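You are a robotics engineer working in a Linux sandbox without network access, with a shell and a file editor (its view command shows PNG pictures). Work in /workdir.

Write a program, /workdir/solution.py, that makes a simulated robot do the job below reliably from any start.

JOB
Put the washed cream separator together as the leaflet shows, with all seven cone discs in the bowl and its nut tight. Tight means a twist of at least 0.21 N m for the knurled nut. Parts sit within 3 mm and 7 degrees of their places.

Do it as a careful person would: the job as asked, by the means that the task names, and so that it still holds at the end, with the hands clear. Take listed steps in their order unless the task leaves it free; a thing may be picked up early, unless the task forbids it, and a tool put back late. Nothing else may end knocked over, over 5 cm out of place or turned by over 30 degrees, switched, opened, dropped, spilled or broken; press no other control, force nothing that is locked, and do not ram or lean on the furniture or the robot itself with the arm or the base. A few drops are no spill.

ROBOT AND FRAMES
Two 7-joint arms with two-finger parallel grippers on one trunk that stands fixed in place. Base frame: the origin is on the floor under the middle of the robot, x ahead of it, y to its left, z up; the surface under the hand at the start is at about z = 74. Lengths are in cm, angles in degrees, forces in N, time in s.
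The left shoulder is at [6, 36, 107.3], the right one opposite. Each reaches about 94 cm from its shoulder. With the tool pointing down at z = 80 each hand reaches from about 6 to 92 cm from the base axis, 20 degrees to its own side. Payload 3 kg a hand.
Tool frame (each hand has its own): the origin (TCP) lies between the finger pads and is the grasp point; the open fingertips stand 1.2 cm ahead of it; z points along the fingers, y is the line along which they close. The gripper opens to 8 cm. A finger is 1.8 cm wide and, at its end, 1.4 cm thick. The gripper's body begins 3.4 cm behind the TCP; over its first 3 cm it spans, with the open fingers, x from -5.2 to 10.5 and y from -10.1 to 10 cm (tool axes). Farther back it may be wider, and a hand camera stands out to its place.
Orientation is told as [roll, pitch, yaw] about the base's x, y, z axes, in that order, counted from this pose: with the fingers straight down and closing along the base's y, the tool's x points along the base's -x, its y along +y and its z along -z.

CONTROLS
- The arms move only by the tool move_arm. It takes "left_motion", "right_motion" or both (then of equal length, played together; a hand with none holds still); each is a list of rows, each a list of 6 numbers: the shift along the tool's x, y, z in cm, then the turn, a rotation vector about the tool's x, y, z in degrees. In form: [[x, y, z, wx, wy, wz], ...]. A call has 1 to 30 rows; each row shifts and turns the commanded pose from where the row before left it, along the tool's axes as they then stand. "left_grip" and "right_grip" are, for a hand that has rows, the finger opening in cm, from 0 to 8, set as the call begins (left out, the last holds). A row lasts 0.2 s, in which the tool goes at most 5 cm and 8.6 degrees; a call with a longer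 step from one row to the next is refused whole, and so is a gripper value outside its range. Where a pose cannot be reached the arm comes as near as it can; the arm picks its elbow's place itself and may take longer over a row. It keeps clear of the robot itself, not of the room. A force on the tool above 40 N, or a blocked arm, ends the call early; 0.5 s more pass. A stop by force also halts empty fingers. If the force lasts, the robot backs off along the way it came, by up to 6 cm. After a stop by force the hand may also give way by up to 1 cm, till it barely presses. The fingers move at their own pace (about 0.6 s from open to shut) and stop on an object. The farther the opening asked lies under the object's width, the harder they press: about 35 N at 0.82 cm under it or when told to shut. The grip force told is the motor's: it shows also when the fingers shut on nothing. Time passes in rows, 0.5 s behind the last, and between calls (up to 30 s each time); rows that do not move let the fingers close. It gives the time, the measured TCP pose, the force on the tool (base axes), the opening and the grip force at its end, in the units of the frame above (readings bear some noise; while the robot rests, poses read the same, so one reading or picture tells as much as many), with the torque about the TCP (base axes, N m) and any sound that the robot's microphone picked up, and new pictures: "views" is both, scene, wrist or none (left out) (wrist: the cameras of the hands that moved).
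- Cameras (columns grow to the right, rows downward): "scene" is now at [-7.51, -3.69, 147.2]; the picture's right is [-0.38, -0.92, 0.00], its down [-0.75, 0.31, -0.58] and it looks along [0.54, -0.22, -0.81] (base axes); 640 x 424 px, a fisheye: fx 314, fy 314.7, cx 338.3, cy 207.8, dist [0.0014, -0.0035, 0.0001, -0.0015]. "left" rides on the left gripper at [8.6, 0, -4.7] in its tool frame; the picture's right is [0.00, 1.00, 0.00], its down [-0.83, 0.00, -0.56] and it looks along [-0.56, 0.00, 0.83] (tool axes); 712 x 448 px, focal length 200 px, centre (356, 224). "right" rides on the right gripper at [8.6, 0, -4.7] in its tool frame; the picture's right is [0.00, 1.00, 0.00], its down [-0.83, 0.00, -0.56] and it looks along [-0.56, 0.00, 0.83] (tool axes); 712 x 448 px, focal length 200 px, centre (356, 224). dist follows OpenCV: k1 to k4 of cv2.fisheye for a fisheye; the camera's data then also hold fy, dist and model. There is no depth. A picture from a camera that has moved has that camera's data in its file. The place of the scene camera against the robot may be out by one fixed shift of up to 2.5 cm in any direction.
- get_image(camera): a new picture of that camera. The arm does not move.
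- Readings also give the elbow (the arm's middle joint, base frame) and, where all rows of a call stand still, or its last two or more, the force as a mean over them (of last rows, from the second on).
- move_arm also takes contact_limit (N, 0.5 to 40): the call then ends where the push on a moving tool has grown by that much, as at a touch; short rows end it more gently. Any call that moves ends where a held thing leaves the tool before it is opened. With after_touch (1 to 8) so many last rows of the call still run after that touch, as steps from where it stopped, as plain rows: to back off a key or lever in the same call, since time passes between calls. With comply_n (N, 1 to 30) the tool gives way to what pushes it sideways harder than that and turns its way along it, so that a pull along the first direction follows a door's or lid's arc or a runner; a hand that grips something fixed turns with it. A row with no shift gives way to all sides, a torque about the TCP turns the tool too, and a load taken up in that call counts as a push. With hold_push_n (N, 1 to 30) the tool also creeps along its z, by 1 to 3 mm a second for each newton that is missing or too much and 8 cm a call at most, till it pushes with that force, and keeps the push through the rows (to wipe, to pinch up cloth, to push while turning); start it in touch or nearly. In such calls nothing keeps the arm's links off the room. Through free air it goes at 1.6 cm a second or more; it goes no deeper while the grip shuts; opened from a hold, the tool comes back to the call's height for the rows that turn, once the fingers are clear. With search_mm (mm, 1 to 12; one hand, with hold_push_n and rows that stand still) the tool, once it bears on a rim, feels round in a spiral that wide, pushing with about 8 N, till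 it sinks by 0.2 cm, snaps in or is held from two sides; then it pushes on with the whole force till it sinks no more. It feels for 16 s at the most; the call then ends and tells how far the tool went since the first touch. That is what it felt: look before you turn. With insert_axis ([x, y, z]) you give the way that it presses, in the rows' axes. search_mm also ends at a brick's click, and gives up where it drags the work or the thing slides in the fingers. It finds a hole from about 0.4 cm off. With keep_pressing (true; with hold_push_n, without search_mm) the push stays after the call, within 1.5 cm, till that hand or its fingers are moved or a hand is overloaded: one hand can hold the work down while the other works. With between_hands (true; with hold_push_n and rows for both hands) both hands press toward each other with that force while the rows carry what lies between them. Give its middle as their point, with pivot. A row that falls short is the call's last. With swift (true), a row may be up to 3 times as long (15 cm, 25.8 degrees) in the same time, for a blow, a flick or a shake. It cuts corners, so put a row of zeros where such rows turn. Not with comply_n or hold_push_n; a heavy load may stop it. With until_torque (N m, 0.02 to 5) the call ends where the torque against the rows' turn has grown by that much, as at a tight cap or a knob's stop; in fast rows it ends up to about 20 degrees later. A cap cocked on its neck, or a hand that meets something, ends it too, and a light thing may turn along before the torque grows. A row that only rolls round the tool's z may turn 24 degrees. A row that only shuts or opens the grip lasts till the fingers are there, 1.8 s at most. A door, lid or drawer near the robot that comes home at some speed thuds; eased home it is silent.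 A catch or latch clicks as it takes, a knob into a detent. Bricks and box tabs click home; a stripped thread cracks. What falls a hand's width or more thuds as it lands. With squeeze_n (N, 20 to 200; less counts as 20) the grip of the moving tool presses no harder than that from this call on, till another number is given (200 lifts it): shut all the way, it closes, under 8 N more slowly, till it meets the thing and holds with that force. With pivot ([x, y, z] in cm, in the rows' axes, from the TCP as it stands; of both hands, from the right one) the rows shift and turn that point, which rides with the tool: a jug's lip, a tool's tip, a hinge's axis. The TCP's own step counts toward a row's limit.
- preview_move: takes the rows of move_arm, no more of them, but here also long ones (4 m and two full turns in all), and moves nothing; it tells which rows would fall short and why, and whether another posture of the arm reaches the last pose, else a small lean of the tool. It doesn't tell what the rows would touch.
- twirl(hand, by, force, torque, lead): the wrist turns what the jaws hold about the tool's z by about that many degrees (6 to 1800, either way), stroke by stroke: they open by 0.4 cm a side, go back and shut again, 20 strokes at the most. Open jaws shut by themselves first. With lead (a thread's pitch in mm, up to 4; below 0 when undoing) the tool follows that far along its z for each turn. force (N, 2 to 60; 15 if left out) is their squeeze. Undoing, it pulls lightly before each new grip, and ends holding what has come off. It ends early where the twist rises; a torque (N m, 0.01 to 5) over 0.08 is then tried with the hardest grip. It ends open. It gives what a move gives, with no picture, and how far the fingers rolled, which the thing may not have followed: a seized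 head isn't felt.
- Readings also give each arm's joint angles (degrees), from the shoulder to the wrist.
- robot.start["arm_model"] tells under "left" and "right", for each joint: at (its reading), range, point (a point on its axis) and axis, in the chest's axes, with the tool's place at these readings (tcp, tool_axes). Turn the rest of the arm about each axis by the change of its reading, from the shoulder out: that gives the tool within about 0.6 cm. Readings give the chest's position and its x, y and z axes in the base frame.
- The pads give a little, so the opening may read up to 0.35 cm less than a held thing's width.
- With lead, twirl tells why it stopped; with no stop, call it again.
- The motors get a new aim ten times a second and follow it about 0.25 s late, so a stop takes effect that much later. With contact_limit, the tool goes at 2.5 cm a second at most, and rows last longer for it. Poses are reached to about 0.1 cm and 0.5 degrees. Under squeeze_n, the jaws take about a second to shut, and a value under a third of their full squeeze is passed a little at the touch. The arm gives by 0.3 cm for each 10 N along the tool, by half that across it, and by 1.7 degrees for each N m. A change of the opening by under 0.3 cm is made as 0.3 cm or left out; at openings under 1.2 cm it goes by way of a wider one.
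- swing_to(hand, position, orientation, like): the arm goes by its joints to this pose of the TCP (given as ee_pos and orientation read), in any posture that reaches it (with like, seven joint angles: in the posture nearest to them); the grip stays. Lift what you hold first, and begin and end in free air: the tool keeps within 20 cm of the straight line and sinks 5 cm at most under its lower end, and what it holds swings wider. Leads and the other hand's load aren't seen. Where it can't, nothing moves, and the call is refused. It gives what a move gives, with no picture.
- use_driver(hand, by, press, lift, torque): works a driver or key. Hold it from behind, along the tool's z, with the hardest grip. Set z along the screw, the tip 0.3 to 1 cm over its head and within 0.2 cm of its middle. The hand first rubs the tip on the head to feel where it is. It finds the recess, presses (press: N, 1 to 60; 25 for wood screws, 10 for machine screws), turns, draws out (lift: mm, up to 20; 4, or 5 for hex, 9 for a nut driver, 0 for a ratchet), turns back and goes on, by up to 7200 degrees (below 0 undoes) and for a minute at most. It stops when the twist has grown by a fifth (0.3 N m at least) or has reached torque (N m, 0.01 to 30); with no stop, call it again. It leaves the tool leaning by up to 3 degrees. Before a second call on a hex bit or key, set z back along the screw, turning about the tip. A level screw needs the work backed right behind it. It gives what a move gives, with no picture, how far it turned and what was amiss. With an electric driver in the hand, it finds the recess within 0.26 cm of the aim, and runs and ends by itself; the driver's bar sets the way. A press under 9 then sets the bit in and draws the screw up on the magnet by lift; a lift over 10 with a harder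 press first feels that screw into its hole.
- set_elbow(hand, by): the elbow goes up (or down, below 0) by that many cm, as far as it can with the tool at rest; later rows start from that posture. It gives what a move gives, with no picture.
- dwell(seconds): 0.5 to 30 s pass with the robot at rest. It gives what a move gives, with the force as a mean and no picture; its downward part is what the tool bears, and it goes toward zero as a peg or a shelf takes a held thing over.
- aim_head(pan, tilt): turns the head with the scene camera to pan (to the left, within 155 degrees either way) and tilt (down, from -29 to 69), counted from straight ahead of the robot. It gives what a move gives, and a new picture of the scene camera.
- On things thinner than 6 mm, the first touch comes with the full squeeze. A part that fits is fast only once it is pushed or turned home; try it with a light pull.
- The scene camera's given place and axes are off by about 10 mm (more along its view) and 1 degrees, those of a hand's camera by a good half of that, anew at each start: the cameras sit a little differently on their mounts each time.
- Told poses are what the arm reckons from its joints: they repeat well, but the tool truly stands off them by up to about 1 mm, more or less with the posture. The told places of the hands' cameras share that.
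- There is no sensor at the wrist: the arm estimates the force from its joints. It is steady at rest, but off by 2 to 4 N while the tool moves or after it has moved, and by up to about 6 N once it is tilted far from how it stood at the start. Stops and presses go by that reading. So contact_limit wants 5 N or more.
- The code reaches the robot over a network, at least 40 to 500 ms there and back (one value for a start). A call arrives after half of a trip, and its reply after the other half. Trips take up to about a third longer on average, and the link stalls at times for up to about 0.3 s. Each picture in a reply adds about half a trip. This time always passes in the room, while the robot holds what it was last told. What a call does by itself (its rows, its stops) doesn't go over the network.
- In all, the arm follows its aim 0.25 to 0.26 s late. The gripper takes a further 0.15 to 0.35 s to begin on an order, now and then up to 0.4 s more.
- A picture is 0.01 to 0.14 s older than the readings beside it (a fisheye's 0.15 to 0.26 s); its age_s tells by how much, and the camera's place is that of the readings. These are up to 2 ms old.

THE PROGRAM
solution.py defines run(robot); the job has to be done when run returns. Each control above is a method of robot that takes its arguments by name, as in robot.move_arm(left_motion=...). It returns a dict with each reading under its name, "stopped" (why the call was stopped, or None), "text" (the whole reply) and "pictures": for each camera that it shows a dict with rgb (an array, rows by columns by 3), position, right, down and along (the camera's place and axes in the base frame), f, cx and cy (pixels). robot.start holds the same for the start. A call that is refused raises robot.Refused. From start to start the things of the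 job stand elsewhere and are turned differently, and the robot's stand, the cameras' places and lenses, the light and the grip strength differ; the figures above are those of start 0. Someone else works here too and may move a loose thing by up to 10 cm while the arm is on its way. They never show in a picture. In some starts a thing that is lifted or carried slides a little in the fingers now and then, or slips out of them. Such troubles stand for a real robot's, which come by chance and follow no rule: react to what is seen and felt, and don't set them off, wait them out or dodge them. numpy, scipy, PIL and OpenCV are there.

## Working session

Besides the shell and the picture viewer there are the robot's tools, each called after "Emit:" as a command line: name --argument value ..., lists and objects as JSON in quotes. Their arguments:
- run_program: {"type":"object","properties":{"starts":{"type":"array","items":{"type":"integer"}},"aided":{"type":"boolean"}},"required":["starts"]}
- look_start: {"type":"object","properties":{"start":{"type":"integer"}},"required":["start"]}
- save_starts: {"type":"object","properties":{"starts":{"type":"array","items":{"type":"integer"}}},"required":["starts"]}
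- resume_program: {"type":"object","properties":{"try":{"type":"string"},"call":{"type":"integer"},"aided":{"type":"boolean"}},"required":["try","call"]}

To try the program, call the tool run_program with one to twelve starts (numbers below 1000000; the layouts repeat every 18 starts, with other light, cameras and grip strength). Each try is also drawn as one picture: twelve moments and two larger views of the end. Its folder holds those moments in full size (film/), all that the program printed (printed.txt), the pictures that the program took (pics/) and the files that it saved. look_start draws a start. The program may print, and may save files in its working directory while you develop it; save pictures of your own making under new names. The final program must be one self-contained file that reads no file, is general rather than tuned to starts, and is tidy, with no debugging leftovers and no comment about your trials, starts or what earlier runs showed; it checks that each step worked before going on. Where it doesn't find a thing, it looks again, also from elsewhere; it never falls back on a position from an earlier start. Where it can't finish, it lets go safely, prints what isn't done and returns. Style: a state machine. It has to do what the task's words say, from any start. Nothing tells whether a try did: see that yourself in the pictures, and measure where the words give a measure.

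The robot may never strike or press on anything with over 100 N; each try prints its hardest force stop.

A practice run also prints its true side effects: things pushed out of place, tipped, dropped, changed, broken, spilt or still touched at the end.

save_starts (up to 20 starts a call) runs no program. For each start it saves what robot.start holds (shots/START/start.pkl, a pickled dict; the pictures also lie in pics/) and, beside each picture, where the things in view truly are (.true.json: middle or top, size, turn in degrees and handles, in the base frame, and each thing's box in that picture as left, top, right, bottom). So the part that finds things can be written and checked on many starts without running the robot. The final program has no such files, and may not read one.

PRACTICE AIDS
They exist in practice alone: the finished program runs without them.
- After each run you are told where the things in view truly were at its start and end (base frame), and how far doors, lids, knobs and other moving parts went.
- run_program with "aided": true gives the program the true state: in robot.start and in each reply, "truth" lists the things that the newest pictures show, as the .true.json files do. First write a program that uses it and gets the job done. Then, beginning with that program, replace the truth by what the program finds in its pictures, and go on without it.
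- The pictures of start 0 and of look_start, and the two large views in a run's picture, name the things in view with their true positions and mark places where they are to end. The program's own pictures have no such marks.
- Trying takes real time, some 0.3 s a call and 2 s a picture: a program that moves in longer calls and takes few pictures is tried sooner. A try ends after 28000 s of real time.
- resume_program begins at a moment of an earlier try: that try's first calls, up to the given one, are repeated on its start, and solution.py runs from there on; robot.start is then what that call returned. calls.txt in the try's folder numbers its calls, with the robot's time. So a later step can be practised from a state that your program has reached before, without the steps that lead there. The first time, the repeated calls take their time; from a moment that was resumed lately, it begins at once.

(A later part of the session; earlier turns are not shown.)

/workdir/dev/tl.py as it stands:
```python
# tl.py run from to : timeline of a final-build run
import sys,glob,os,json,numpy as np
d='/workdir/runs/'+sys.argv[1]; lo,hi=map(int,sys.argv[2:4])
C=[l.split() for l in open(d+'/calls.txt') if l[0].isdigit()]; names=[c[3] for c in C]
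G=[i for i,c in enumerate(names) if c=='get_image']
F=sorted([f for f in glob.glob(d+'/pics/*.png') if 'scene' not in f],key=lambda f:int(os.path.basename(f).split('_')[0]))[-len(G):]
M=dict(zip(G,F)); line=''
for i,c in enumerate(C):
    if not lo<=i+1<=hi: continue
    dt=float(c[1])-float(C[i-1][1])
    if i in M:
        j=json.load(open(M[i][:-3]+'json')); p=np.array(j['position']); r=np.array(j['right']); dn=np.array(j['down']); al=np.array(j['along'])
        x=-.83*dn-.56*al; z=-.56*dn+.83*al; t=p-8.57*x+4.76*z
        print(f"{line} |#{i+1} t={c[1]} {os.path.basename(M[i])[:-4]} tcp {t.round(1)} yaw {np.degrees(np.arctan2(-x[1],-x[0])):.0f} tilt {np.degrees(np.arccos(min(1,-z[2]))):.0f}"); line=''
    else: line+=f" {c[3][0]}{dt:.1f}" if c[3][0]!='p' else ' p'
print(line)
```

Emit:
run_program --starts '[156,157,158,159,160,161,162,163,164,165,166,167]'

```text
start 156: the program ran to its end; ended at 1560 s after 645 calls; force stops 0; side effects: none; picture: runs/074_start156/film.png
truly, at the start (base frame, cm): bowl base middle [77.7, -7.2, 79.6], turned -24.0 degrees; rubber ring middle [75.5, 3.3, 76.1], turned -96.0 degrees; cone disc middle [55.5, 18.8, 77.0], turned -88.0 degrees; cone disc middle [55.8, 11.6, 77.0], turned -88.0 degrees; cone disc middle [56.0, 4.4, 77.0], turned -88.0 degrees; cone disc middle [56.3, -2.8, 77.0], turned -88.0 degrees; cone disc middle [47.9, 18.5, 77.0], turned -88.0 degrees; cone disc middle [48.2, 11.3, 77.0], turned -88.0 degrees; cone disc middle [48.4, 4.1, 77.0], turned -88.0 degrees; necked disc middle [48.7, -3.1, 77.4], turned -88.0 degrees; bowl hood middle [71.8, 20.9, 77.0], turned -173.0 degrees; milk spout middle [75.7, -28.8, 76.8], turned 100.0 degrees; cream spout middle [50.1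, -41.5, 76.2], turned 127.0 degrees; float chamber middle [50.6, -64.6, 75.7], turned -6.0 degrees; float middle [44.3, -23.3, 74.8], turned -4.0 degrees; milk vat middle [81.5, -52.6, 77.1], turned -148.0 degrees
truly, at the end (base frame, cm): milk spout middle [59.1, -15.3, 82.7], turned 136.0 degrees; cream spout middle [59.2, -18.8, 87.1], turned -135.0 degrees; float chamber middle [61.0, -17.0, 90.3], turned -19.0 degrees; milk vat middle [61.0, -17.0, 94.4], turned -71.0 degrees; vat stopper middle [61.1, -17.0, 96.0], turned -117.0 degrees
The stack has been jolted; its top is put on afresh.
The separator is put together, and its nut is tight.

start 157: the program ran to its end; ended at 720 s after 339 calls; force stops 0; side effects: none; picture: runs/074_start157/film.png
truly, at the start (base frame, cm): bowl base middle [69.0, -6.3, 78.6], turned -28.0 degrees; rubber ring middle [59.2, 6.0, 76.1], turned -91.0 degrees; cone disc middle [49.3, 19.4, 77.0], turned -89.0 degrees; cone disc middle [49.5, 12.2, 77.0], turned -89.0 degrees; cone disc middle [49.6, 5.0, 77.0], turned -89.0 degrees; cone disc middle [49.8, -2.2, 77.0], turned -89.0 degrees; cone disc middle [41.7, 19.2, 77.0], turned -89.0 degrees; cone disc middle [41.9, 12.0, 77.0], turned -89.0 degrees; cone disc middle [42.0, 4.8, 77.0], turned -89.0 degrees; necked disc middle [42.2, -2.4, 77.4], turned -89.0 degrees; bowl hood middle [68.2, 19.9, 77.0], turned -77.0 degrees; milk spout middle [58.4, -26.4, 76.8], turned 81.0 degrees; cream spout middle [39.1, -44.9, 76.2], turned -178.0 degrees; float chamber middle [42.4, -59.7, 75.7], turned 118.0 degrees; float middle [41.3, -28.0, 74.8], turned -143.0 degrees; milk vat middle [61.6, -63.5, 77.1], turned -179.0 degrees
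truly, at the end (base frame, cm): bowl base middle [51.0, -17.0, 84.6], turned -4.0 degrees; bowl hood middle [51.0, -17.0, 84.9], turned -124.0 degrees; milk spout middle [49.2, -15.3, 82.7], turned 135.0 degrees; cream spout middle [49.3, -18.9, 87.1], turned -135.0 degrees; float chamber middle [51.0, -17.0, 90.3], turned 139.0 degrees; float middle [51.1, -17.0, 90.5], turned -54.0 degrees; milk vat middle [51.0, -17.0, 94.4], turned -116.0 degrees; vat stopper middle [51.0, -17.0, 96.0], turned -113.0 degrees; knurled nut middle [51.0, -17.0, 88.6], turned -125.0 degrees; draining board middle [45.8, 8.5, 76.2], turned -89.0 degrees
The separator is put together, and its nut is tight.

start 158: the program ran to its end; ended at 958 s after 395 calls; force stops 0; side effects: none; picture: runs/074_start158/film.png
truly, at the start (base frame, cm): bowl base middle [78.0, 28.1, 78.6], turned -117.0 degrees; rubber ring middle [64.0, 10.7, 76.1], turned -90.0 degrees; cone disc middle [54.6, 19.9, 77.0], turned -96.0 degrees; cone disc middle [53.8, 12.7, 77.0], turned -96.0 degrees; cone disc middle [53.0, 5.6, 77.0], turned -96.0 degrees; cone disc middle [52.2, -1.6, 77.0], turned -96.0 degrees; cone disc middle [47.0, 20.7, 77.0], turned -96.0 degrees; cone disc middle [46.2, 13.6, 77.0], turned -96.0 degrees; cone disc middle [45.5, 6.4, 77.0], turned -96.0 degrees; necked disc middle [44.7, -0.8, 77.4], turned -96.0 degrees; bowl hood middle [72.9, 12.4, 77.0], turned 87.0 degrees; milk spout middle [68.2, -24.5, 76.8], turned 6.0 degrees; cream spout middle [45.8, -24.4, 76.2], turned 2.0 degrees; float chamber middle [42.8, -42.7, 75.7], turned 89.0 degrees; float middle [44.5, -13.8, 74.8], turned 163.0 degrees; milk vat middle [77.8, -44.3,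 77.1], turned -80.0 degrees
truly, at the end (base frame, cm): milk spout middle [54.2, -10.2, 82.7], turned 136.0 degrees; cream spout middle [54.3, -13.6, 87.1], turned -134.0 degrees; float chamber middle [56.0, -11.9, 90.3], turned 98.0 degrees; milk vat middle [56.0, -11.9, 94.4], turned -49.0 degrees; vat stopper middle [56.0, -11.9, 96.0], turned -120.0 degrees
The separator is put together, and its nut is tight.

start 159: the program ran to its end; ended at 811 s after 376 calls; force stops 0; side effects: none; picture: runs/074_start159/film.png
truly, at the start (base frame, cm): bowl base middle [66.3, -2.8, 78.6], turned 75.0 degrees; rubber ring middle [58.9, 7.4, 76.1], turned -90.0 degrees; cone disc middle [41.5, 23.2, 77.0], turned -70.0 degrees; cone disc middle [43.9, 16.5, 77.0], turned -70.0 degrees; cone disc middle [46.4, 9.7, 77.0], turned -70.0 degrees; cone disc middle [48.8, 2.9, 77.0], turned -70.0 degrees; cone disc middle [34.3, 20.7, 77.0], turned -70.0 degrees; cone disc middle [36.8, 13.9, 77.0], turned -70.0 degrees; cone disc middle [39.2, 7.1, 77.0], turned -70.0 degrees; necked disc middle [41.6, 0.3, 77.4], turned -70.0 degrees; bowl hood middle [76.5, 21.4, 77.0], turned 67.0 degrees; milk spout middle [55.6, -40.8, 76.8], turned -165.0 degrees; cream spout middle [39.1, -37.6, 76.2], turned -86.0 degrees; float chamber middle [40.4, -62.3, 75.7], turned 76.0 degrees; float middle [35.4, -9.0, 74.8], turned 130.0 degrees; milk vat middle [64.1, -61.8, 77.1], turned -22.0 degrees
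truly, at the end (base frame, cm): bowl base middle [51.0, -17.0, 84.6], turned 87.0 degrees; bowl hood middle [51.0, -17.0, 84.9], turned 23.0 degrees; milk spout middle [49.3, -15.3, 82.7], turned 135.0 degrees; cream spout middle [49.3, -18.7, 87.1], turned -135.0 degrees; float chamber middle [51.0, -17.0, 90.3], turned 107.0 degrees; float middle [50.8, -17.0, 90.5], turned 129.0 degrees; milk vat middle [51.0, -17.0, 94.4], turned 29.0 degrees; vat stopper middle [50.9, -17.0, 96.0], turned -112.0 degrees; knurled nut middle [51.0, -17.0, 88.6], turned 9.0 degrees; draining board middle [41.6, 11.8, 76.2], turned -70.0 degrees
The separator is put together, and its nut is tight.

start 160: the program ran to its end; ended at 858 s after 368 calls; force stops 0; side effects: none; picture: runs/074_start160/film.png
truly, at the start (base frame, cm): bowl base middle [73.6, 13.8, 78.7], turned -7.0 degrees; rubber ring middle [62.9, 15.5, 76.1], turned -93.0 degrees; cone disc middle [46.7, 26.6, 77.0], turned -72.0 degrees; cone disc middle [48.8, 19.7, 77.0], turned -72.0 degrees; cone disc middle [51.0, 12.9, 77.0], turned -72.0 degrees; cone disc middle [53.2, 6.0, 77.0], turned -72.0 degrees; cone disc middle [39.4, 24.3, 77.0], turned -72.0 degrees; cone disc middle [41.6, 17.4, 77.0], turned -72.0 degrees; cone disc middle [43.8, 10.6, 77.0], turned -72.0 degrees; necked disc middle [45.9, 3.7, 77.4], turned -72.0 degrees; bowl hood middle [73.6, 34.1, 77.0], turned -141.0 degrees; milk spout middle [57.0, -23.2, 76.8], turned -94.0 degrees; cream spout middle [43.5, -22.7, 76.2], turned -95.0 degrees; float chamber middle [41.4, -45.2, 75.7], turned 150.0 degrees; float middle [71.1, -3.6, 74.8], turned -20.0 degrees; milk vat middle [59.4, -44.5, 77.1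], turned -81.0 degrees
truly, at the end (base frame, cm): milk spout middle [54.1, -5.2, 82.7], turned 136.0 degrees; cream spout middle [54.2, -8.7, 87.1], turned -135.0 degrees; float chamber middle [55.8, -7.0, 90.3], turned 165.0 degrees; milk vat middle [55.8, -6.9, 94.4], turned -101.0 degrees; vat stopper middle [55.9, -7.0, 96.0], turned -116.0 degrees; draining board middle [46.3, 15.2, 76.2], turned -72.0 degrees
The separator is put together, and its nut is tight.

start 161: the program ran to its end; ended at 826 s after 346 calls; force stops 0; side effects: none; picture: runs/074_start161/film.png
truly, at the start (base frame, cm): bowl base middle [73.8, 15.2, 78.6], turned 95.0 degrees; rubber ring middle [64.0, 15.7, 76.1], turned -90.0 degrees; cone disc middle [55.2, 33.8, 77.0], turned -92.0 degrees; cone disc middle [55.0, 26.6, 77.0], turned -92.0 degrees; cone disc middle [54.8, 19.5, 77.0], turned -92.0 degrees; cone disc middle [54.6, 12.3, 77.0], turned -92.0 degrees; cone disc middle [47.6, 34.1, 77.0], turned -92.0 degrees; cone disc middle [47.4, 26.9, 77.0], turned -92.0 degrees; cone disc middle [47.2, 19.7, 77.0], turned -92.0 degrees; necked disc middle [47.0, 12.5, 77.4], turned -92.0 degrees; bowl hood middle [83.3, 19.6, 77.0], turned 56.0 degrees; milk spout middle [68.2, -19.0, 76.8], turned -135.0 degrees; cream spout middle [45.4, -19.6, 76.2], turned 27.0 degrees; float chamber middle [44.3, -39.9, 75.7], turned -129.0 degrees; float middle [44.9, 2.3, 74.8], turned -100.0 degrees; milk vat middle [66.8, -49.5, 77.1], turned 65.0 degrees
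truly, at the end (base frame, cm): milk spout middle [54.3, -5.2, 82.7], turned 135.0 degrees; cream spout middle [54.3, -8.8, 87.1], turned -135.0 degrees; float chamber middle [56.0, -7.1, 90.3], turned -124.0 degrees; milk vat middle [55.9, -7.1, 94.4], turned 97.0 degrees; vat stopper middle [56.0, -7.1, 96.0], turned -112.0 degrees; draining board middle [51.1, 23.2, 76.2], turned -92.0 degrees
The separator is put together, and its nut is tight.

start 162: the program ran to its end; ended at 802 s after 349 calls; force stops 0; side effects: none; picture: runs/074_start162/film.png
truly, at the start (base frame, cm): bowl base middle [80.5, -8.8, 78.6], turned 111.0 degrees; rubber ring middle [77.5, 14.2, 76.1], turned -61.0 degrees; cone disc middle [64.1, 23.9, 77.0], turned -108.0 degrees; cone disc middle [61.8, 17.0, 77.0], turned -108.0 degrees; cone disc middle [59.5, 10.2, 77.0], turned -108.0 degrees; cone disc middle [57.3, 3.4, 77.0], turned -108.0 degrees; cone disc middle [56.8, 26.3, 77.0], turned -108.0 degrees; cone disc middle [54.6, 19.4, 77.0], turned -108.0 degrees; cone disc middle [52.3, 12.6, 77.0], turned -108.0 degrees; necked disc middle [50.1, 5.7, 77.4], turned -108.0 degrees; bowl hood middle [59.2, 36.0, 77.0], turned 12.0 degrees; milk spout middle [76.2, -28.6, 76.8], turned -152.0 degrees; cream spout middle [57.3, -28.6, 76.2], turned -104.0 degrees; float chamber middle [62.6, -48.4, 75.7], turned 15.0 degrees; float middle [44.6, -14.8, 74.8], turned -1.0 degrees; milk vat middle [83.7, -47.9, 77.1], turned -72.0 degrees
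truly, at the end (base frame, cm): milk spout middle [64.2, -5.3, 82.7], turned 135.0 degrees; cream spout middle [64.4, -8.7, 87.1], turned -135.0 degrees; float chamber middle [66.0, -7.0, 90.3], turned 0.0 degrees; milk vat middle [65.9, -7.1, 94.4], turned -93.0 degrees; vat stopper middle [65.8, -7.1, 96.0], turned -106.0 degrees
The separator is put together, and its nut is tight.

start 163: the program ran to its end; ended at 768 s after 333 calls; force stops 0; side effects: none; picture: runs/074_start163/film.png
truly, at the start (base frame, cm): bowl base middle [45.5, -3.4, 78.6], turned 160.0 degrees; rubber ring middle [67.6, 22.8, 76.1], turned -99.0 degrees; cone disc middle [52.8, 32.0, 77.0], turned -89.0 degrees; cone disc middle [52.9, 24.8, 77.0], turned -89.0 degrees; cone disc middle [53.0, 17.6, 77.0], turned -89.0 degrees; cone disc middle [53.1, 10.4, 77.0], turned -89.0 degrees; cone disc middle [45.2, 31.9, 77.0], turned -89.0 degrees; cone disc middle [45.3, 24.7, 77.0], turned -89.0 degrees; cone disc middle [45.4, 17.5, 77.0], turned -89.0 degrees; necked disc middle [45.5, 10.3, 77.4], turned -89.0 degrees; bowl hood middle [63.7, 40.6, 77.0], turned -91.0 degrees; milk spout middle [62.7, -20.6, 76.8], turned -139.0 degrees; cream spout middle [48.4, -20.9, 76.2], turned -123.0 degrees; float chamber middle [57.7, -37.7, 75.7], turned 90.0 degrees; float middle [69.7, -2.1, 74.8], turned 68.0 degrees; milk vat middle [74.0, -42.3, 77.1], turned -112.0 degrees
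truly, at the end (base frame, cm): milk spout middle [54.2, -0.3, 82.7], turned 135.0 degrees; cream spout middle [54.2, -3.6, 87.1], turned -136.0 degrees; float chamber middle [55.9, -1.9, 90.3], turned -175.0 degrees; milk vat middle [55.9, -1.9, 94.4], turned -74.0 degrees; vat stopper middle [55.8, -1.9, 96.0], turned -129.0 degrees; draining board middle [49.2, 21.2, 76.2], turned -89.0 degrees
The separator is put together, and its nut is tight.

start 164: the program ran to its end; ended at 938 s after 455 calls; force stops 0; side effects: none; picture: runs/074_start164/film.png
truly, at the start (base frame, cm): bowl base middle [54.6, -5.7, 78.6], turned 171.0 degrees; rubber ring middle [78.6, 19.3, 76.1], turned -64.0 degrees; cone disc middle [64.2, 33.7, 77.0], turned -89.0 degrees; cone disc middle [64.4, 26.5, 77.0], turned -89.0 degrees; cone disc middle [64.6, 19.3, 77.0], turned -89.0 degrees; cone disc middle [64.7, 12.1, 77.0], turned -89.0 degrees; cone disc middle [56.6, 33.6, 77.0], turned -89.0 degrees; cone disc middle [56.8, 26.4, 77.0], turned -89.0 degrees; cone disc middle [57.0, 19.2, 77.0], turned -89.0 degrees; necked disc middle [57.1, 12.0, 77.4], turned -89.0 degrees; bowl hood middle [57.9, 44.5, 77.0], turned -35.0 degrees; milk spout middle [78.3, -21.1, 76.8], turned 76.0 degrees; cream spout middle [59.5, -25.4, 76.2], turned -140.0 degrees; float chamber middle [61.9, -47.6, 75.7], turned 88.0 degrees; float middle [47.8, 9.9, 74.8], turned 87.0 degrees; milk vat middle [78.6, -42.3, 77.1], turned 79.0 degrees
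truly, at the end (base frame, cm): milk spout middle [64.2, -0.2, 82.7], turned 135.0 degrees; cream spout middle [64.3, -3.8, 87.1], turned -135.0 degrees; float chamber middle [66.1, -2.1, 90.3], turned 74.0 degrees; milk vat middle [66.0, -2.1, 94.4], turned 121.0 degrees; vat stopper middle [66.0, -2.1, 96.0], turned -87.0 degrees
The separator is put together, and its nut is tight.

start 165: the program ran to its end; ended at 788 s after 358 calls; force stops 0; side effects: none; picture: runs/074_start165/film.png
truly, at the start (base frame, cm): bowl base middle [65.6, 2.8, 78.6], turned 129.0 degrees; rubber ring middle [63.7, 22.3, 76.1], turned -89.0 degrees; cone disc middle [47.5, 39.0, 77.0], turned -85.0 degrees; cone disc middle [48.1, 31.9, 77.0], turned -85.0 degrees; cone disc middle [48.7, 24.7, 77.0], turned -85.0 degrees; cone disc middle [49.3, 17.5, 77.0], turned -85.0 degrees; cone disc middle [39.9, 38.4, 77.0], turned -85.0 degrees; cone disc middle [40.5, 31.2, 77.0], turned -85.0 degrees; cone disc middle [41.1, 24.0, 77.0], turned -85.0 degrees; necked disc middle [41.8, 16.9, 77.4], turned -85.0 degrees; bowl hood middle [60.8, 39.3, 77.0], turned 86.0 degrees; milk spout middle [61.6, -15.1, 76.8], turned -73.0 degrees; cream spout middle [42.3, -26.1, 76.2], turned -91.0 degrees; float chamber middle [38.9, -43.8, 75.7], turned 48.0 degrees; float middle [32.0, -6.6, 74.8], turned 128.0 degrees; milk vat middle [59.3, -36.1, 77.1], turned 113.0 degrees
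truly, at the end (base frame, cm): milk spout middle [49.3, -0.2, 82.7], turned 135.0 degrees; cream spout middle [49.4, -3.8, 87.1], turned -135.0 degrees; float chamber middle [51.1, -2.0, 90.3], turned 64.0 degrees; milk vat middle [51.0, -2.0, 94.4], turned 86.0 degrees; vat stopper middle [51.0, -2.1, 96.0], turned -119.0 degrees; draining board middle [44.6, 27.9, 76.2], turned -85.0 degrees
The separator is put together, and its nut is tight.

start 166: the program ran to its end; ended at 745 s after 338 calls; force stops 0; side effects: none; picture: runs/074_start166/film.png
truly, at the start (base frame, cm): bowl base middle [89.2, 16.4, 78.6], turned 88.0 degrees; rubber ring middle [78.7, 11.3, 76.1], turned -93.0 degrees; cone disc middle [63.3, 27.2, 77.0], turned -86.0 degrees; cone disc middle [63.8, 20.0, 77.0], turned -86.0 degrees; cone disc middle [64.3, 12.8, 77.0], turned -86.0 degrees; cone disc middle [64.8, 5.7, 77.0], turned -86.0 degrees; cone disc middle [55.7, 26.7, 77.0], turned -86.0 degrees; cone disc middle [56.2, 19.5, 77.0], turned -86.0 degrees; cone disc middle [56.7, 12.3, 77.0], turned -86.0 degrees; necked disc middle [57.2, 5.2, 77.4], turned -86.0 degrees; bowl hood middle [81.7, 30.7, 77.0], turned 152.0 degrees; milk spout middle [75.4, -25.4, 76.8], turned -92.0 degrees; cream spout middle [59.9, -33.1, 76.2], turned -71.0 degrees; float chamber middle [62.2, -60.7, 75.7], turned -135.0 degrees; float middle [78.0, -12.8, 74.8], turned 82.0 degrees; milk vat middle [83.7, -48.0, 77.1], turned 178.0 degrees
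truly, at the end (base frame, cm): milk spout middle [64.3, -10.3, 82.7], turned 135.0 degrees; cream spout middle [64.3, -13.8, 87.1], turned -135.0 degrees; float chamber middle [66.0, -12.0, 90.3], turned -130.0 degrees; milk vat middle [66.0, -12.1, 94.4], turned -100.0 degrees; vat stopper middle [66.0, -12.1, 96.0], turned -115.0 degrees
The separator is put together, and its nut is tight.

start 167: the program ran to its end; ended at 726 s after 343 calls; force stops 0; side effects: none; picture: runs/074_start167/film.png
truly, at the start (base frame, cm): bowl base middle [83.5, 7.4, 78.6], turned -4.0 degrees; rubber ring middle [74.2, 21.7, 76.1], turned -89.0 degrees; cone disc middle [61.6, 33.2, 77.0], turned -87.0 degrees; cone disc middle [62.0, 26.1, 77.0], turned -87.0 degrees; cone disc middle [62.4, 18.9, 77.0], turned -87.0 degrees; cone disc middle [62.8, 11.7, 77.0], turned -87.0 degrees; cone disc middle [54.0, 32.8, 77.0], turned -87.0 degrees; cone disc middle [54.4, 25.6, 77.0], turned -87.0 degrees; cone disc middle [54.8, 18.4, 77.0], turned -87.0 degrees; necked disc middle [55.2, 11.3, 77.4], turned -87.0 degrees; bowl hood middle [83.0, 41.9, 77.0], turned -72.0 degrees; milk spout middle [77.5, -13.3, 76.8], turned -107.0 degrees; cream spout middle [59.2, -26.1, 76.2], turned 81.0 degrees; float chamber middle [55.9, -42.9, 75.7], turned 74.0 degrees; float middle [47.8, -25.7, 74.8], turned 161.0 degrees; milk vat middle [75.0, -34.8, 77.1], turned -3.0 degrees
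truly, at the end (base frame, cm): milk spout middle [64.2, -0.2, 82.7], turned 135.0 degrees; cream spout middle [64.3, -3.7, 87.1], turned -135.0 degrees; float chamber middle [66.1, -2.0, 90.3], turned 35.0 degrees; milk vat middle [66.0, -2.0, 94.4], turned 26.0 degrees; vat stopper middle [66.1, -2.0, 96.0], turned -112.0 degrees
The separator is put together, and its nut is tight.
```

```bash
cd /workdir && cat dev/verify.py; ls runs/074_start156 | head; cat runs/074_start156/printed.txt
```

```text
# verify.py batch start:x,y ... : close views of the hidden parts in runs of the final build
exec(open('/workdir/dev/use.py').read())
rows=[[],[],[],[]]; events=[]
for a in sys.argv[2:]:
    n,xy=a.split(':'); xy=[float(v) for v in xy.split(',')]; d=f'/workdir/runs/{sys.argv[1]}_start{n}'
    C=[l.split() for l in open(d+'/calls.txt') if l[0].isdigit()]; names=[c[3] for c in C]
    G=[i for i,c in enumerate(names) if c=='get_image']
    F=sorted([f for f in glob.glob(d+'/pics/*.png') if 'scene' not in f],key=lambda f:int(os.path.basename(f).split('_')[0]))[-len(G):]
    tw=[i for i,c in enumerate(names) if c=='twirl']
    def crop(f,z,r,size=150):
        p=loadpic(f); A=np.array([p['right'],p['down'],p['along']]); q=A@(np.r_[xy,z]-p['position'])
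        if q[2]<5 or length(q)>27: return None
        u=p['f']*q[:2]/q[2]+[p['cx'],p['cy']]; s=size/(2*r*p['f']/q[2])
        if abs(u[0]-356)>60: return None
        return cv2.warpAffine(p['rgb'],np.array([[-s,0,size/2+s*u[0]],[0,-s,size/2+s*u[1]]]),(size,size),flags=cv2.INTER_CUBIC)
    def best(col,z,r,lo,hi):
        out=[]
        for g,f in zip(G,F):
            if lo<g<hi and 'preview_move' in names[g+1:g+3] and 'preview_move' not in names[g-3:g]:
                im=crop(f,z,r)
                if im is not None: out.append((tint(im[30:-30,30:-30],col).mean(),g,im))
        return max(out,key=lambda o:o[0])[1:]
    g=next(g for g in G if g>tw[-1])
    for row,(g,im) in zip(rows,(best('orange',81.6,5,30,tw[0]-100),best('yellow',85.2,5,tw[0]-70,tw[0]-20),(g,crop(F[G.index(g)],87,5)),best('red',91,6,tw[-1],999))): row.append(label(im,f'{n} #{g+1}'))
    s=''.join(c[0] for c in names)
    import re
    for m in re.finditer(r'g(m*p+m+g){3,}',s):
        if m.start()>30:
            i=G.index(m.start()); print(n,'search from call',m.start()+1,'to',m.end(),m[0])
            events+=[label(cv2.resize(loadpic(F[j])['rgb'][::-1,::-1][:400,106:606],(300,240),interpolation=cv2.INTER_AREA),f'{n} #{G[j]+1}') for j in range(i-1,i+4)]
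    print(n,'twirls',[round(float(C[i][1])-float(C[i-1][1])) for i in tw],'pictures',len(G))
sheet(sum(rows,[]),len(rows[0]))
if events: sheet(events,5,'/workdir/pics/e.png')
calls.txt
film
film.png
pics
printed.txt
solution.py
The stack has been jolted; its top is put on afresh.
The separator is put together, and its nut is tight.
```

```bash
cd /workdir && OMP_NUM_THREADS=1 python3 dev/verify.py 074 156:61,-17 157:51,-17 158:56,-12 159:51,-17 160:56,-7 161:56,-7
```

```text
156 search from call 151 to 175 gmmmpmgpmgpmgpmgpmgpmgpmg
156 search from call 182 to 208 gmmmmpmgpmgpmgpmmgpmgpmgpmg
156 search from call 210 to 243 gmmmmmmmmmpmgpmgpmgpmmgpmgmpmgmpmg
156 search from call 249 to 273 gmmmpmgpmgpmgpmgpmgpmgpmg
156 search from call 456 to 484 gpmgmpmgpmgpmgpmgpmgpmgpmgpmg
156 search from call 490 to 534 gmmmmmpmgpmgpmgpmgpmgpmgpmgpmgpmgpmgpmgpmgpmg
156 search from call 553 to 578 gmmmmpmgpmgpmgpmgpmgpmgpmg
156 twirls [65, 54, 49] pictures 163
157 twirls [62, 53, 47] pictures 78
158 search from call 38 to 71 gmmmmpmgmmmmpmgpmgpmgpmgpmgpmgmpmg
158 twirls [62, 52, 48] pictures 87
159 search from call 243 to 271 gpmgpmgpmgpmgpmgpmgpmgpmgmpmg
159 twirls [61, 53, 48] pictures 89
160 twirls [62, 53, 48] pictures 87
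161 twirls [64, 54, 48] pictures 81
```

View /workdir/pics/m.png

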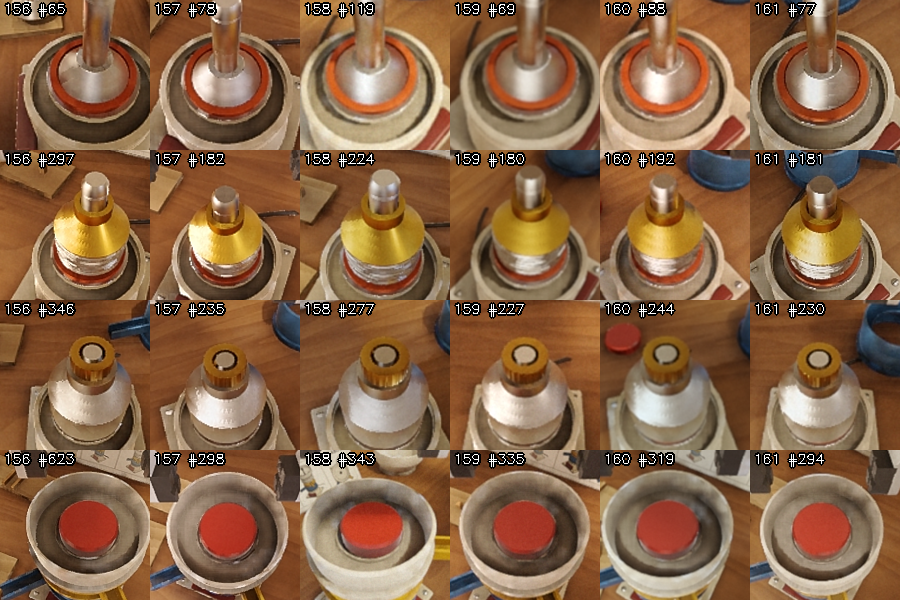

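View /workdir/pics/e.png

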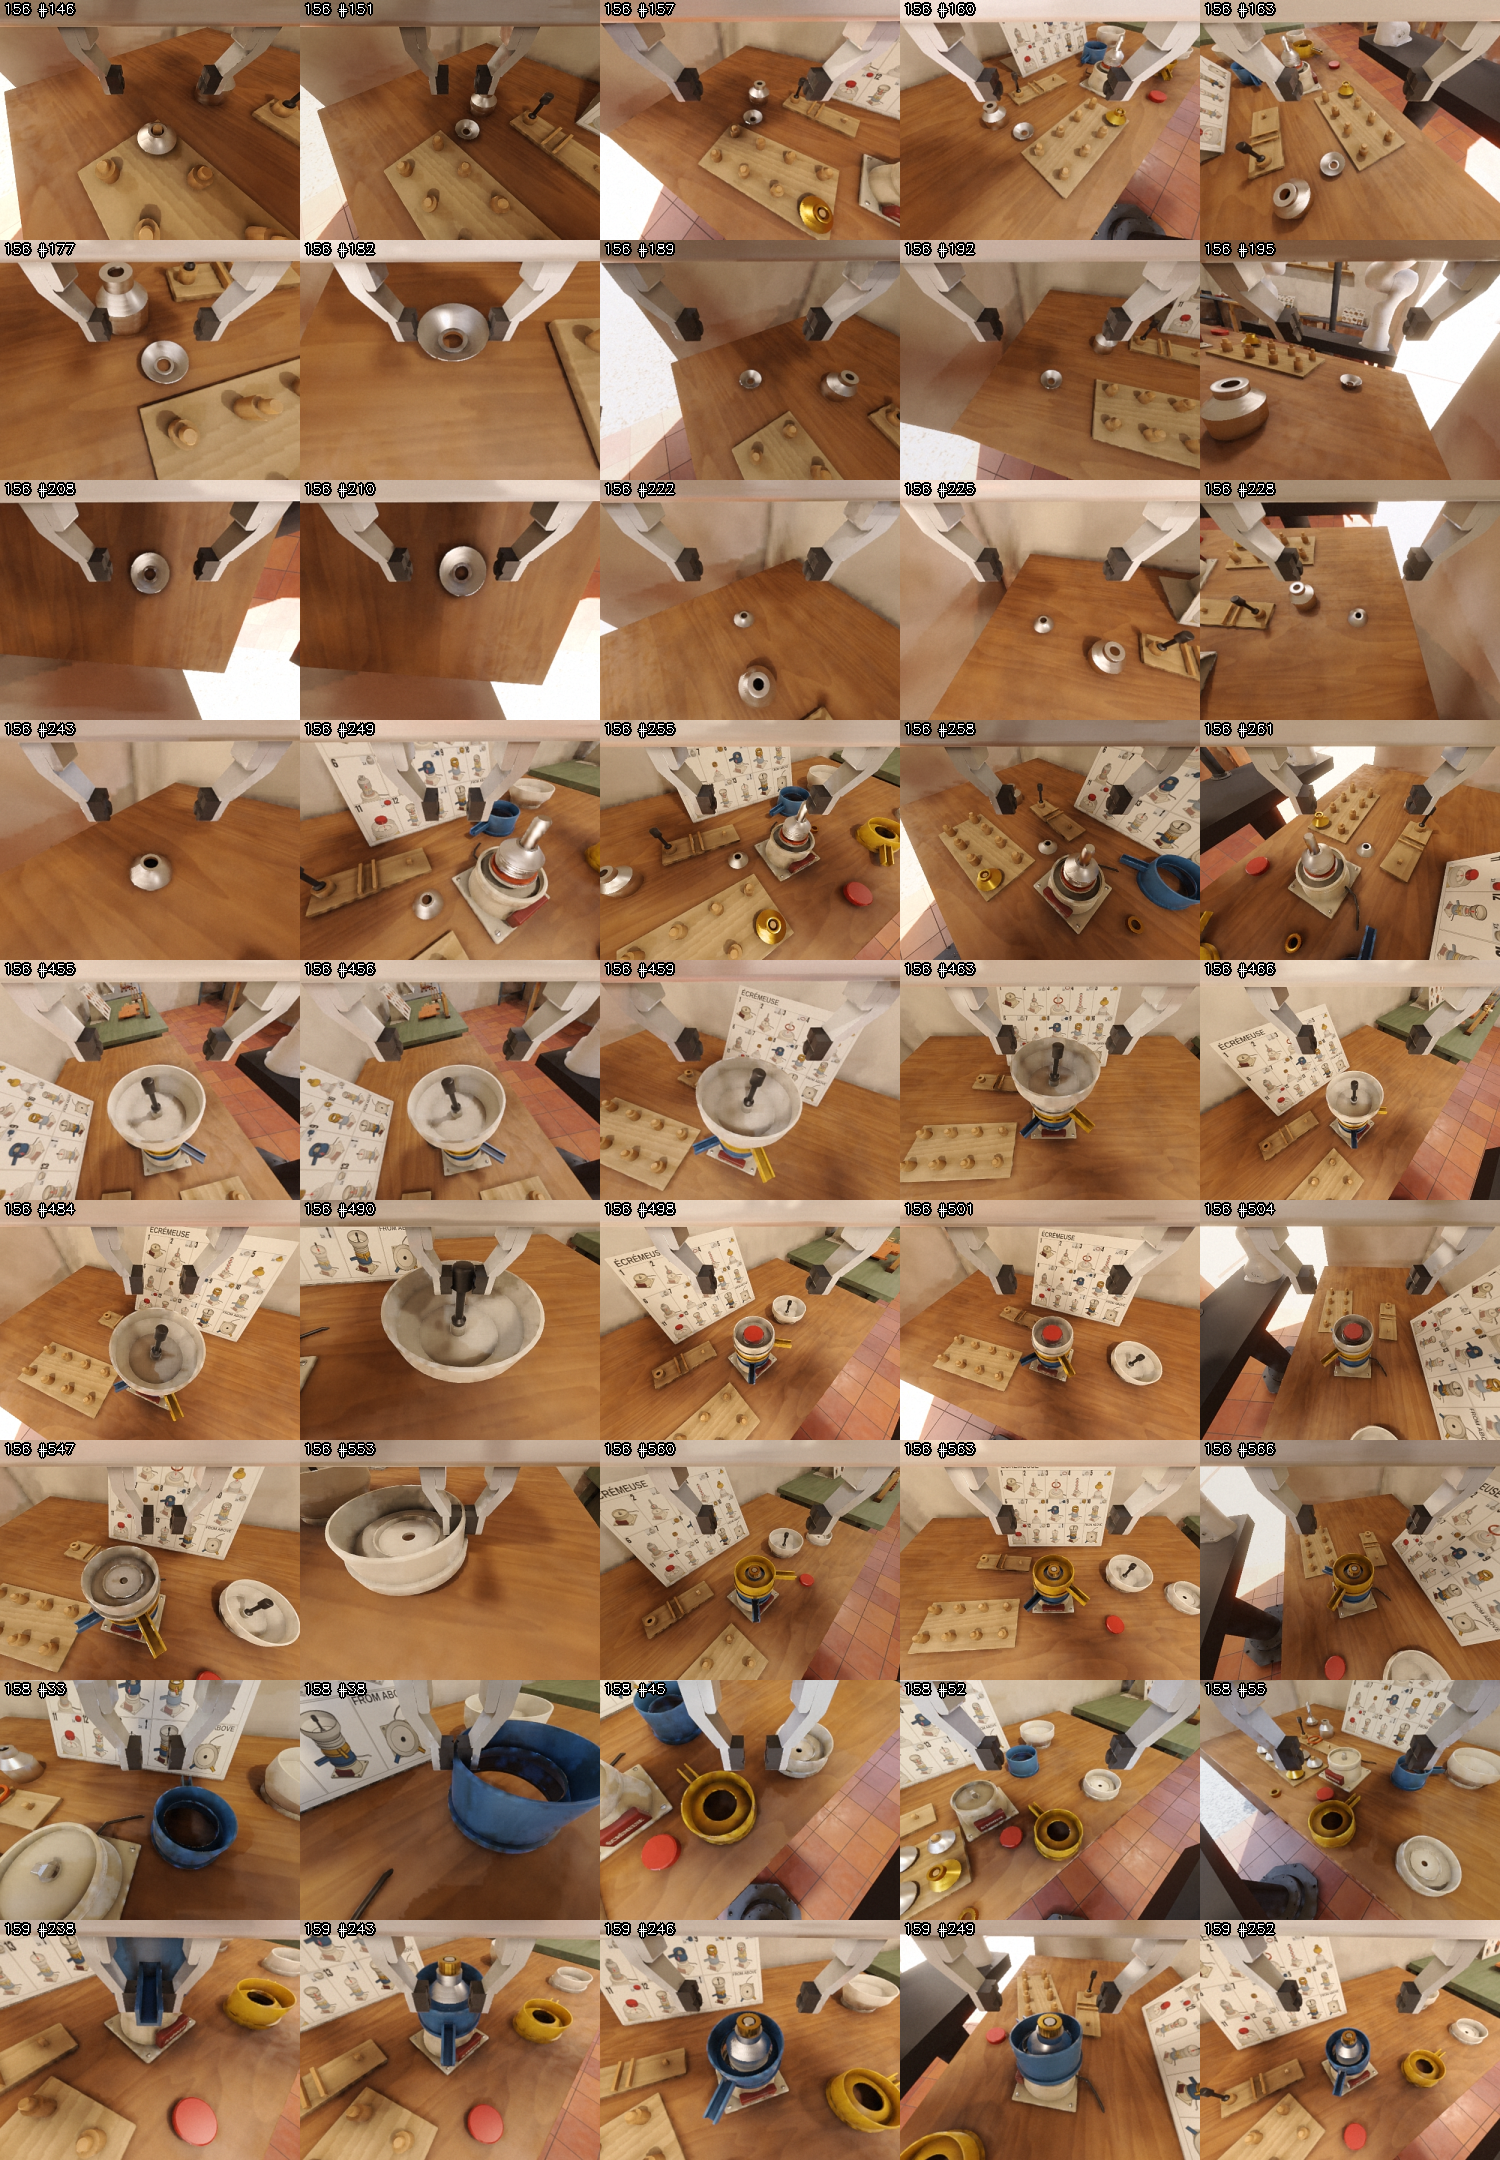

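```bash
cd /workdir && OMP_NUM_THREADS=1 python3 dev/verify.py 074 162:66,-7 163:56,-2 164:66,-2 165:51,-2 166:66,-12 167:66,-2; python3 dev/tl.py 074_start159 232 285 2>&1 | tail -60
```

```text
162 twirls [62, 52, 49] pictures 78
163 twirls [52, 61, 49] pictures 78
164 search from call 38 to 61 gmmpmgpmgpmgpmgpmgpmgpmg
164 search from call 139 to 162 gmmpmgpmgpmgpmgpmgpmgpmg
164 search from call 213 to 239 gpmgmpmgpmgpmgpmgpmgpmgmpmg
164 search from call 371 to 396 gmmmpmgpmgpmgpmgpmgpmgmpmg
164 twirls [61, 52, 47] pictures 112
165 twirls [53, 62, 49] pictures 80
166 twirls [52, 60, 48] pictures 78
167 twirls [61, 53, 46] pictures 83
 m2.1 m1.3 m4.7 |#235 t=572.8 273_right tcp [ 45.  -11.5  93.7] yaw -45 tilt 0
 m1.4 m4.1 |#238 t=578.4 276_right tcp [ 44.6 -10.6  85.9] yaw -45 tilt 0
 m1.6 m2.8 m1.3 m1.5 |#243 t=585.8 281_right tcp [ 44.4 -10.6  90.1] yaw -45 tilt 0
 p m2.9 |#246 t=589.2 284_right tcp [ 48.8 -16.4  93.7] yaw -20 tilt 0
 p m4.4 |#249 t=594.4 287_right tcp [ 51.2 -19.1  93.7] yaw 100 tilt 0
 p m4.7 |#252 t=599.8 290_right tcp [ 43.7 -12.7 102.8] yaw -32 tilt 0
 p m3.4 |#255 t=603.5 294_right tcp [ 44.8 -22.7 102.9] yaw 43 tilt 0
 p m3.3 |#258 t=607.3 297_right tcp [ 54.7 -24.4 102.7] yaw 118 tilt 0
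 p m5.3 |#261 t=613.0 300_right tcp [ 48.6 -15.5  94.6] yaw -37 tilt 0
 p m2.9 |#264 t=616.4 303_right tcp [ 48.3 -18.1  94.5] yaw 23 tilt 0
 p m3.2 |#267 t=620.1 306_right tcp [ 51.2 -19.7  94.6] yaw 98 tilt 0
 m13.0 p m3.9 |#271 t=637.5 311_left tcp [ 45.  -10.9  90.6] yaw -45 tilt 12
 m2.1 |#273 t=639.8 313_left tcp [46.1 -9.9 87.7] yaw -46 tilt 12
 m2.1 m2.0 m1.3 m1.1 m2.5 |#279 t=649.0 319_left tcp [ 45.2 -11.3  93.7] yaw -45 tilt 0
 m1.4 m4.3 |#282 t=654.9 322_left tcp [ 45.4 -11.2  84.8] yaw -45 tilt 0
 m1.6 m2.8 m1.3
```

View /workdir/pics/m.png

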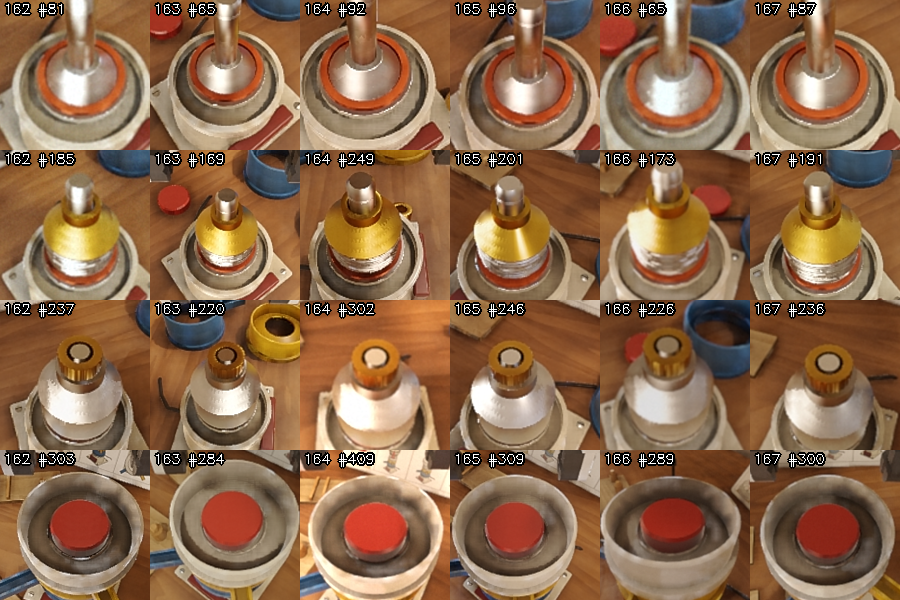

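View /workdir/pics/e.png

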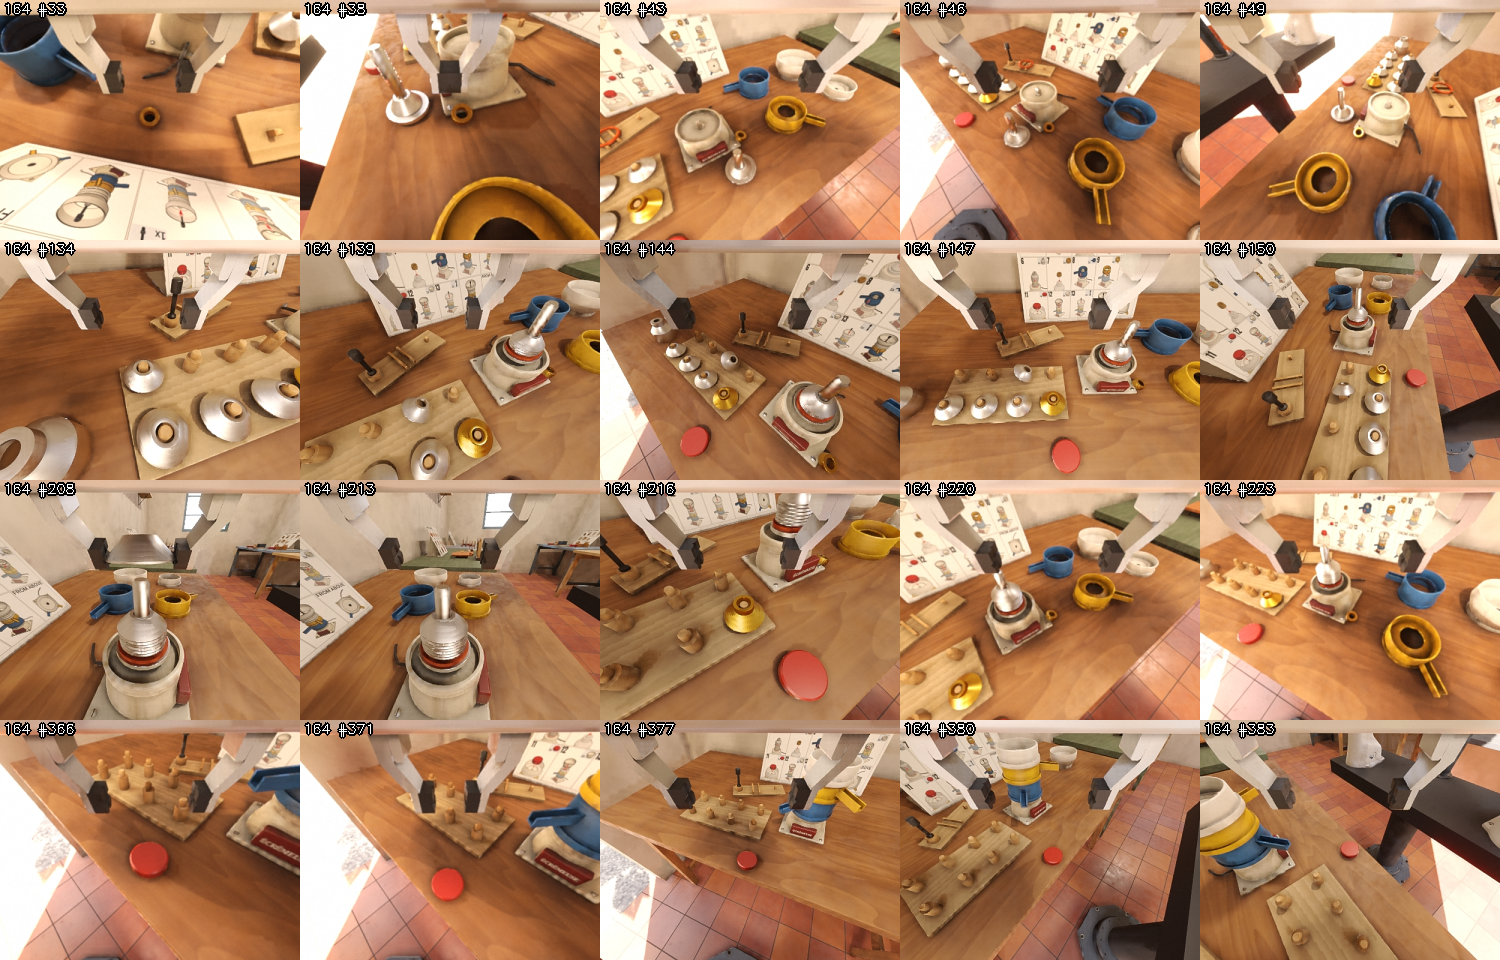

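```bash
cd /workdir && cmp solution.py runs/074_start167/solution.py && echo same; grep -n "#" solution.py | grep -v "^.*# -----" | cut -c1-150 | head -80; grep -n "print(" solution.py; grep -n "def tighten" -A62 solution.py
```

```text
same
311:# The leaflet's steps, each with the height over the table at which the part's foot is set.
661:# How far a casing can be shifted on the one that carries it.
1077:# Fingertips this far over the float's seat are clear of the guide ring that surrounds it.
1085:# Balls (x, y, z, radius) that cover the hand, in the tool's frame.
1094:# How a part is held: the point between the pads (radius, height), how far ahead of the TCP
1095:# it lies, the lowest height of the fingertips, and the openings before, during and after.
1454:# An arm that presses down springs away from its shoulder by this share of its give.
1456:# Tours of the cameras over the table: the near and the far line, and a shift to the left.
1654:# How far above its seat a part begins to go onto what carries it.
1659:# A spout whose channel moves farther than this while the float is hidden has been jolted.
1661:# The plays of the casings add up; farther from the axis than this, little margin is left.
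1663:# Level shifts, in the tool's axes, by which a part feels for its seat.
2276:        print("The stack has been jolted; its top is put on afresh.")
2287:            print(f"The separator is put together, {nut}.")
2299:        print(f"Stopped: {reason}. Not done: {left}.")
2136:    def tighten(self):
2137-        """State: screw the nut down until the wrist feels the torque, and see that it is down."""
2138-        arms, home = self.arms, self.seat.shifted(-NUT_THREAD * UP)
2139-        self.replace_part(Thing("nut", self.seat))
2140-        for self.plan in Planner(self.scene, self.part).transfers(self.seat, [0]):
2141-            if self.reachable(self.plan):
2142-                break
2143-        self.count_attempt(self.plan.hand, self.plan.pick)
2144-        arms.travel(self.hand, self.plan.pick.shifted(3 * UP), grip=self.plan.grip.before)
2145-        arms.feel(self.hand, self.plan.pick.shifted(2 * UP))
2146-        self.nut_tight = any(self.screw(home, rounds) for rounds in (3, 1))
2147-        arms.rise(self.hand, 6)
2148-        if not is_seated(self.look_at_seat(home), home):
2149-            return self.find
2150-        return self.accept if self.nut_tight or len(self.tried) > 2 else self.tighten
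2151-
2152-    def screw(self, home, rounds):
2153-        """Run the nut down, then turn it with the hardest grip; tells whether it was felt tight."""
2154-        arms, hand, tight = self.arms, self.hand, False
2155-        while rounds and not tight:
2156-            arms.feel(hand, Pose(home.p + 1.9 * UP, attitude(yaw_of(self.tool))))
2157-            tight = arms.twirl(hand, by=850, force=35, torque=1.5 * NUT_TORQUE, lead=NUT_LEAD_MM)
2158-            rounds -= 1
2159-        for _ in range(4):
2160-            arms.rise(hand, 2)
2161-            arms.turn_to(hand, Pose(home.p + 3.5 * UP, self.plan.pick.R))
2162-            arms.feel(hand, Pose(home.p + 1.5 * UP, self.plan.pick.R))
2163-            if arms.try_twist(hand, 2 * NUT_TORQUE, self.plan.grip) > 1.1 * NUT_TORQUE or tight:
2164-                return True
2165-        return False
2166-
2167-    # ------------------------------------------------------------------ when things go wrong
2168-
2169-    def put_down(self):
2170-        """State: choose a free spot for the part in hand, so as to take it afresh."""
2171-        arms, hand = self.arms, self.hand
2172-        self.count_attempt(hand, self.plan.pick)
2173-        for plan in Planner(self.scene, self.part).set_downs(self.plan, self.hold):
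2174-            if arms.reaches(hand, arms.route(hand, self.tool, plan.place, self.part)):
2175-                self.plan = plan
2176-                return self.carry
2177-        raise GiveUp(f"there is no free spot for the {NAMES[self.part.kind]}")
2178-
2179-    def lost(self):
2180-        """State: the part has left the fingers."""
2181-        self.let_go()
2182-        return self.find
2183-
2184-    def find(self):
2185-        """State: look for a part that is not where it was believed to be."""
2186-        self.relocate()
2187-        return self.judge
2188-
2189-    def relocate(self):
2190-        """Search for the part: at its seat if it was there, nearby, and then everywhere."""
2191-        arms, scene, kind = self.arms, self.scene, self.part.kind
2192-        scene.loose.remove(self.part)
2193-        spot = self.part.pose.at_height(TABLE + 2).p
2194-        seated = Thing(kind, scene.seat(self.step_of(self.part)))
2195-        hints = [seated.middle] if scene.on_stack(self.part.pose) else []
2196-        nearby = self.views_round(kind, (hints + [spot])[0], [30, 36])
2197-        for tour in (None, *TOURS):
2198-            views = nearby + (arms.look_over_table(*tour) if tour else [])
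```

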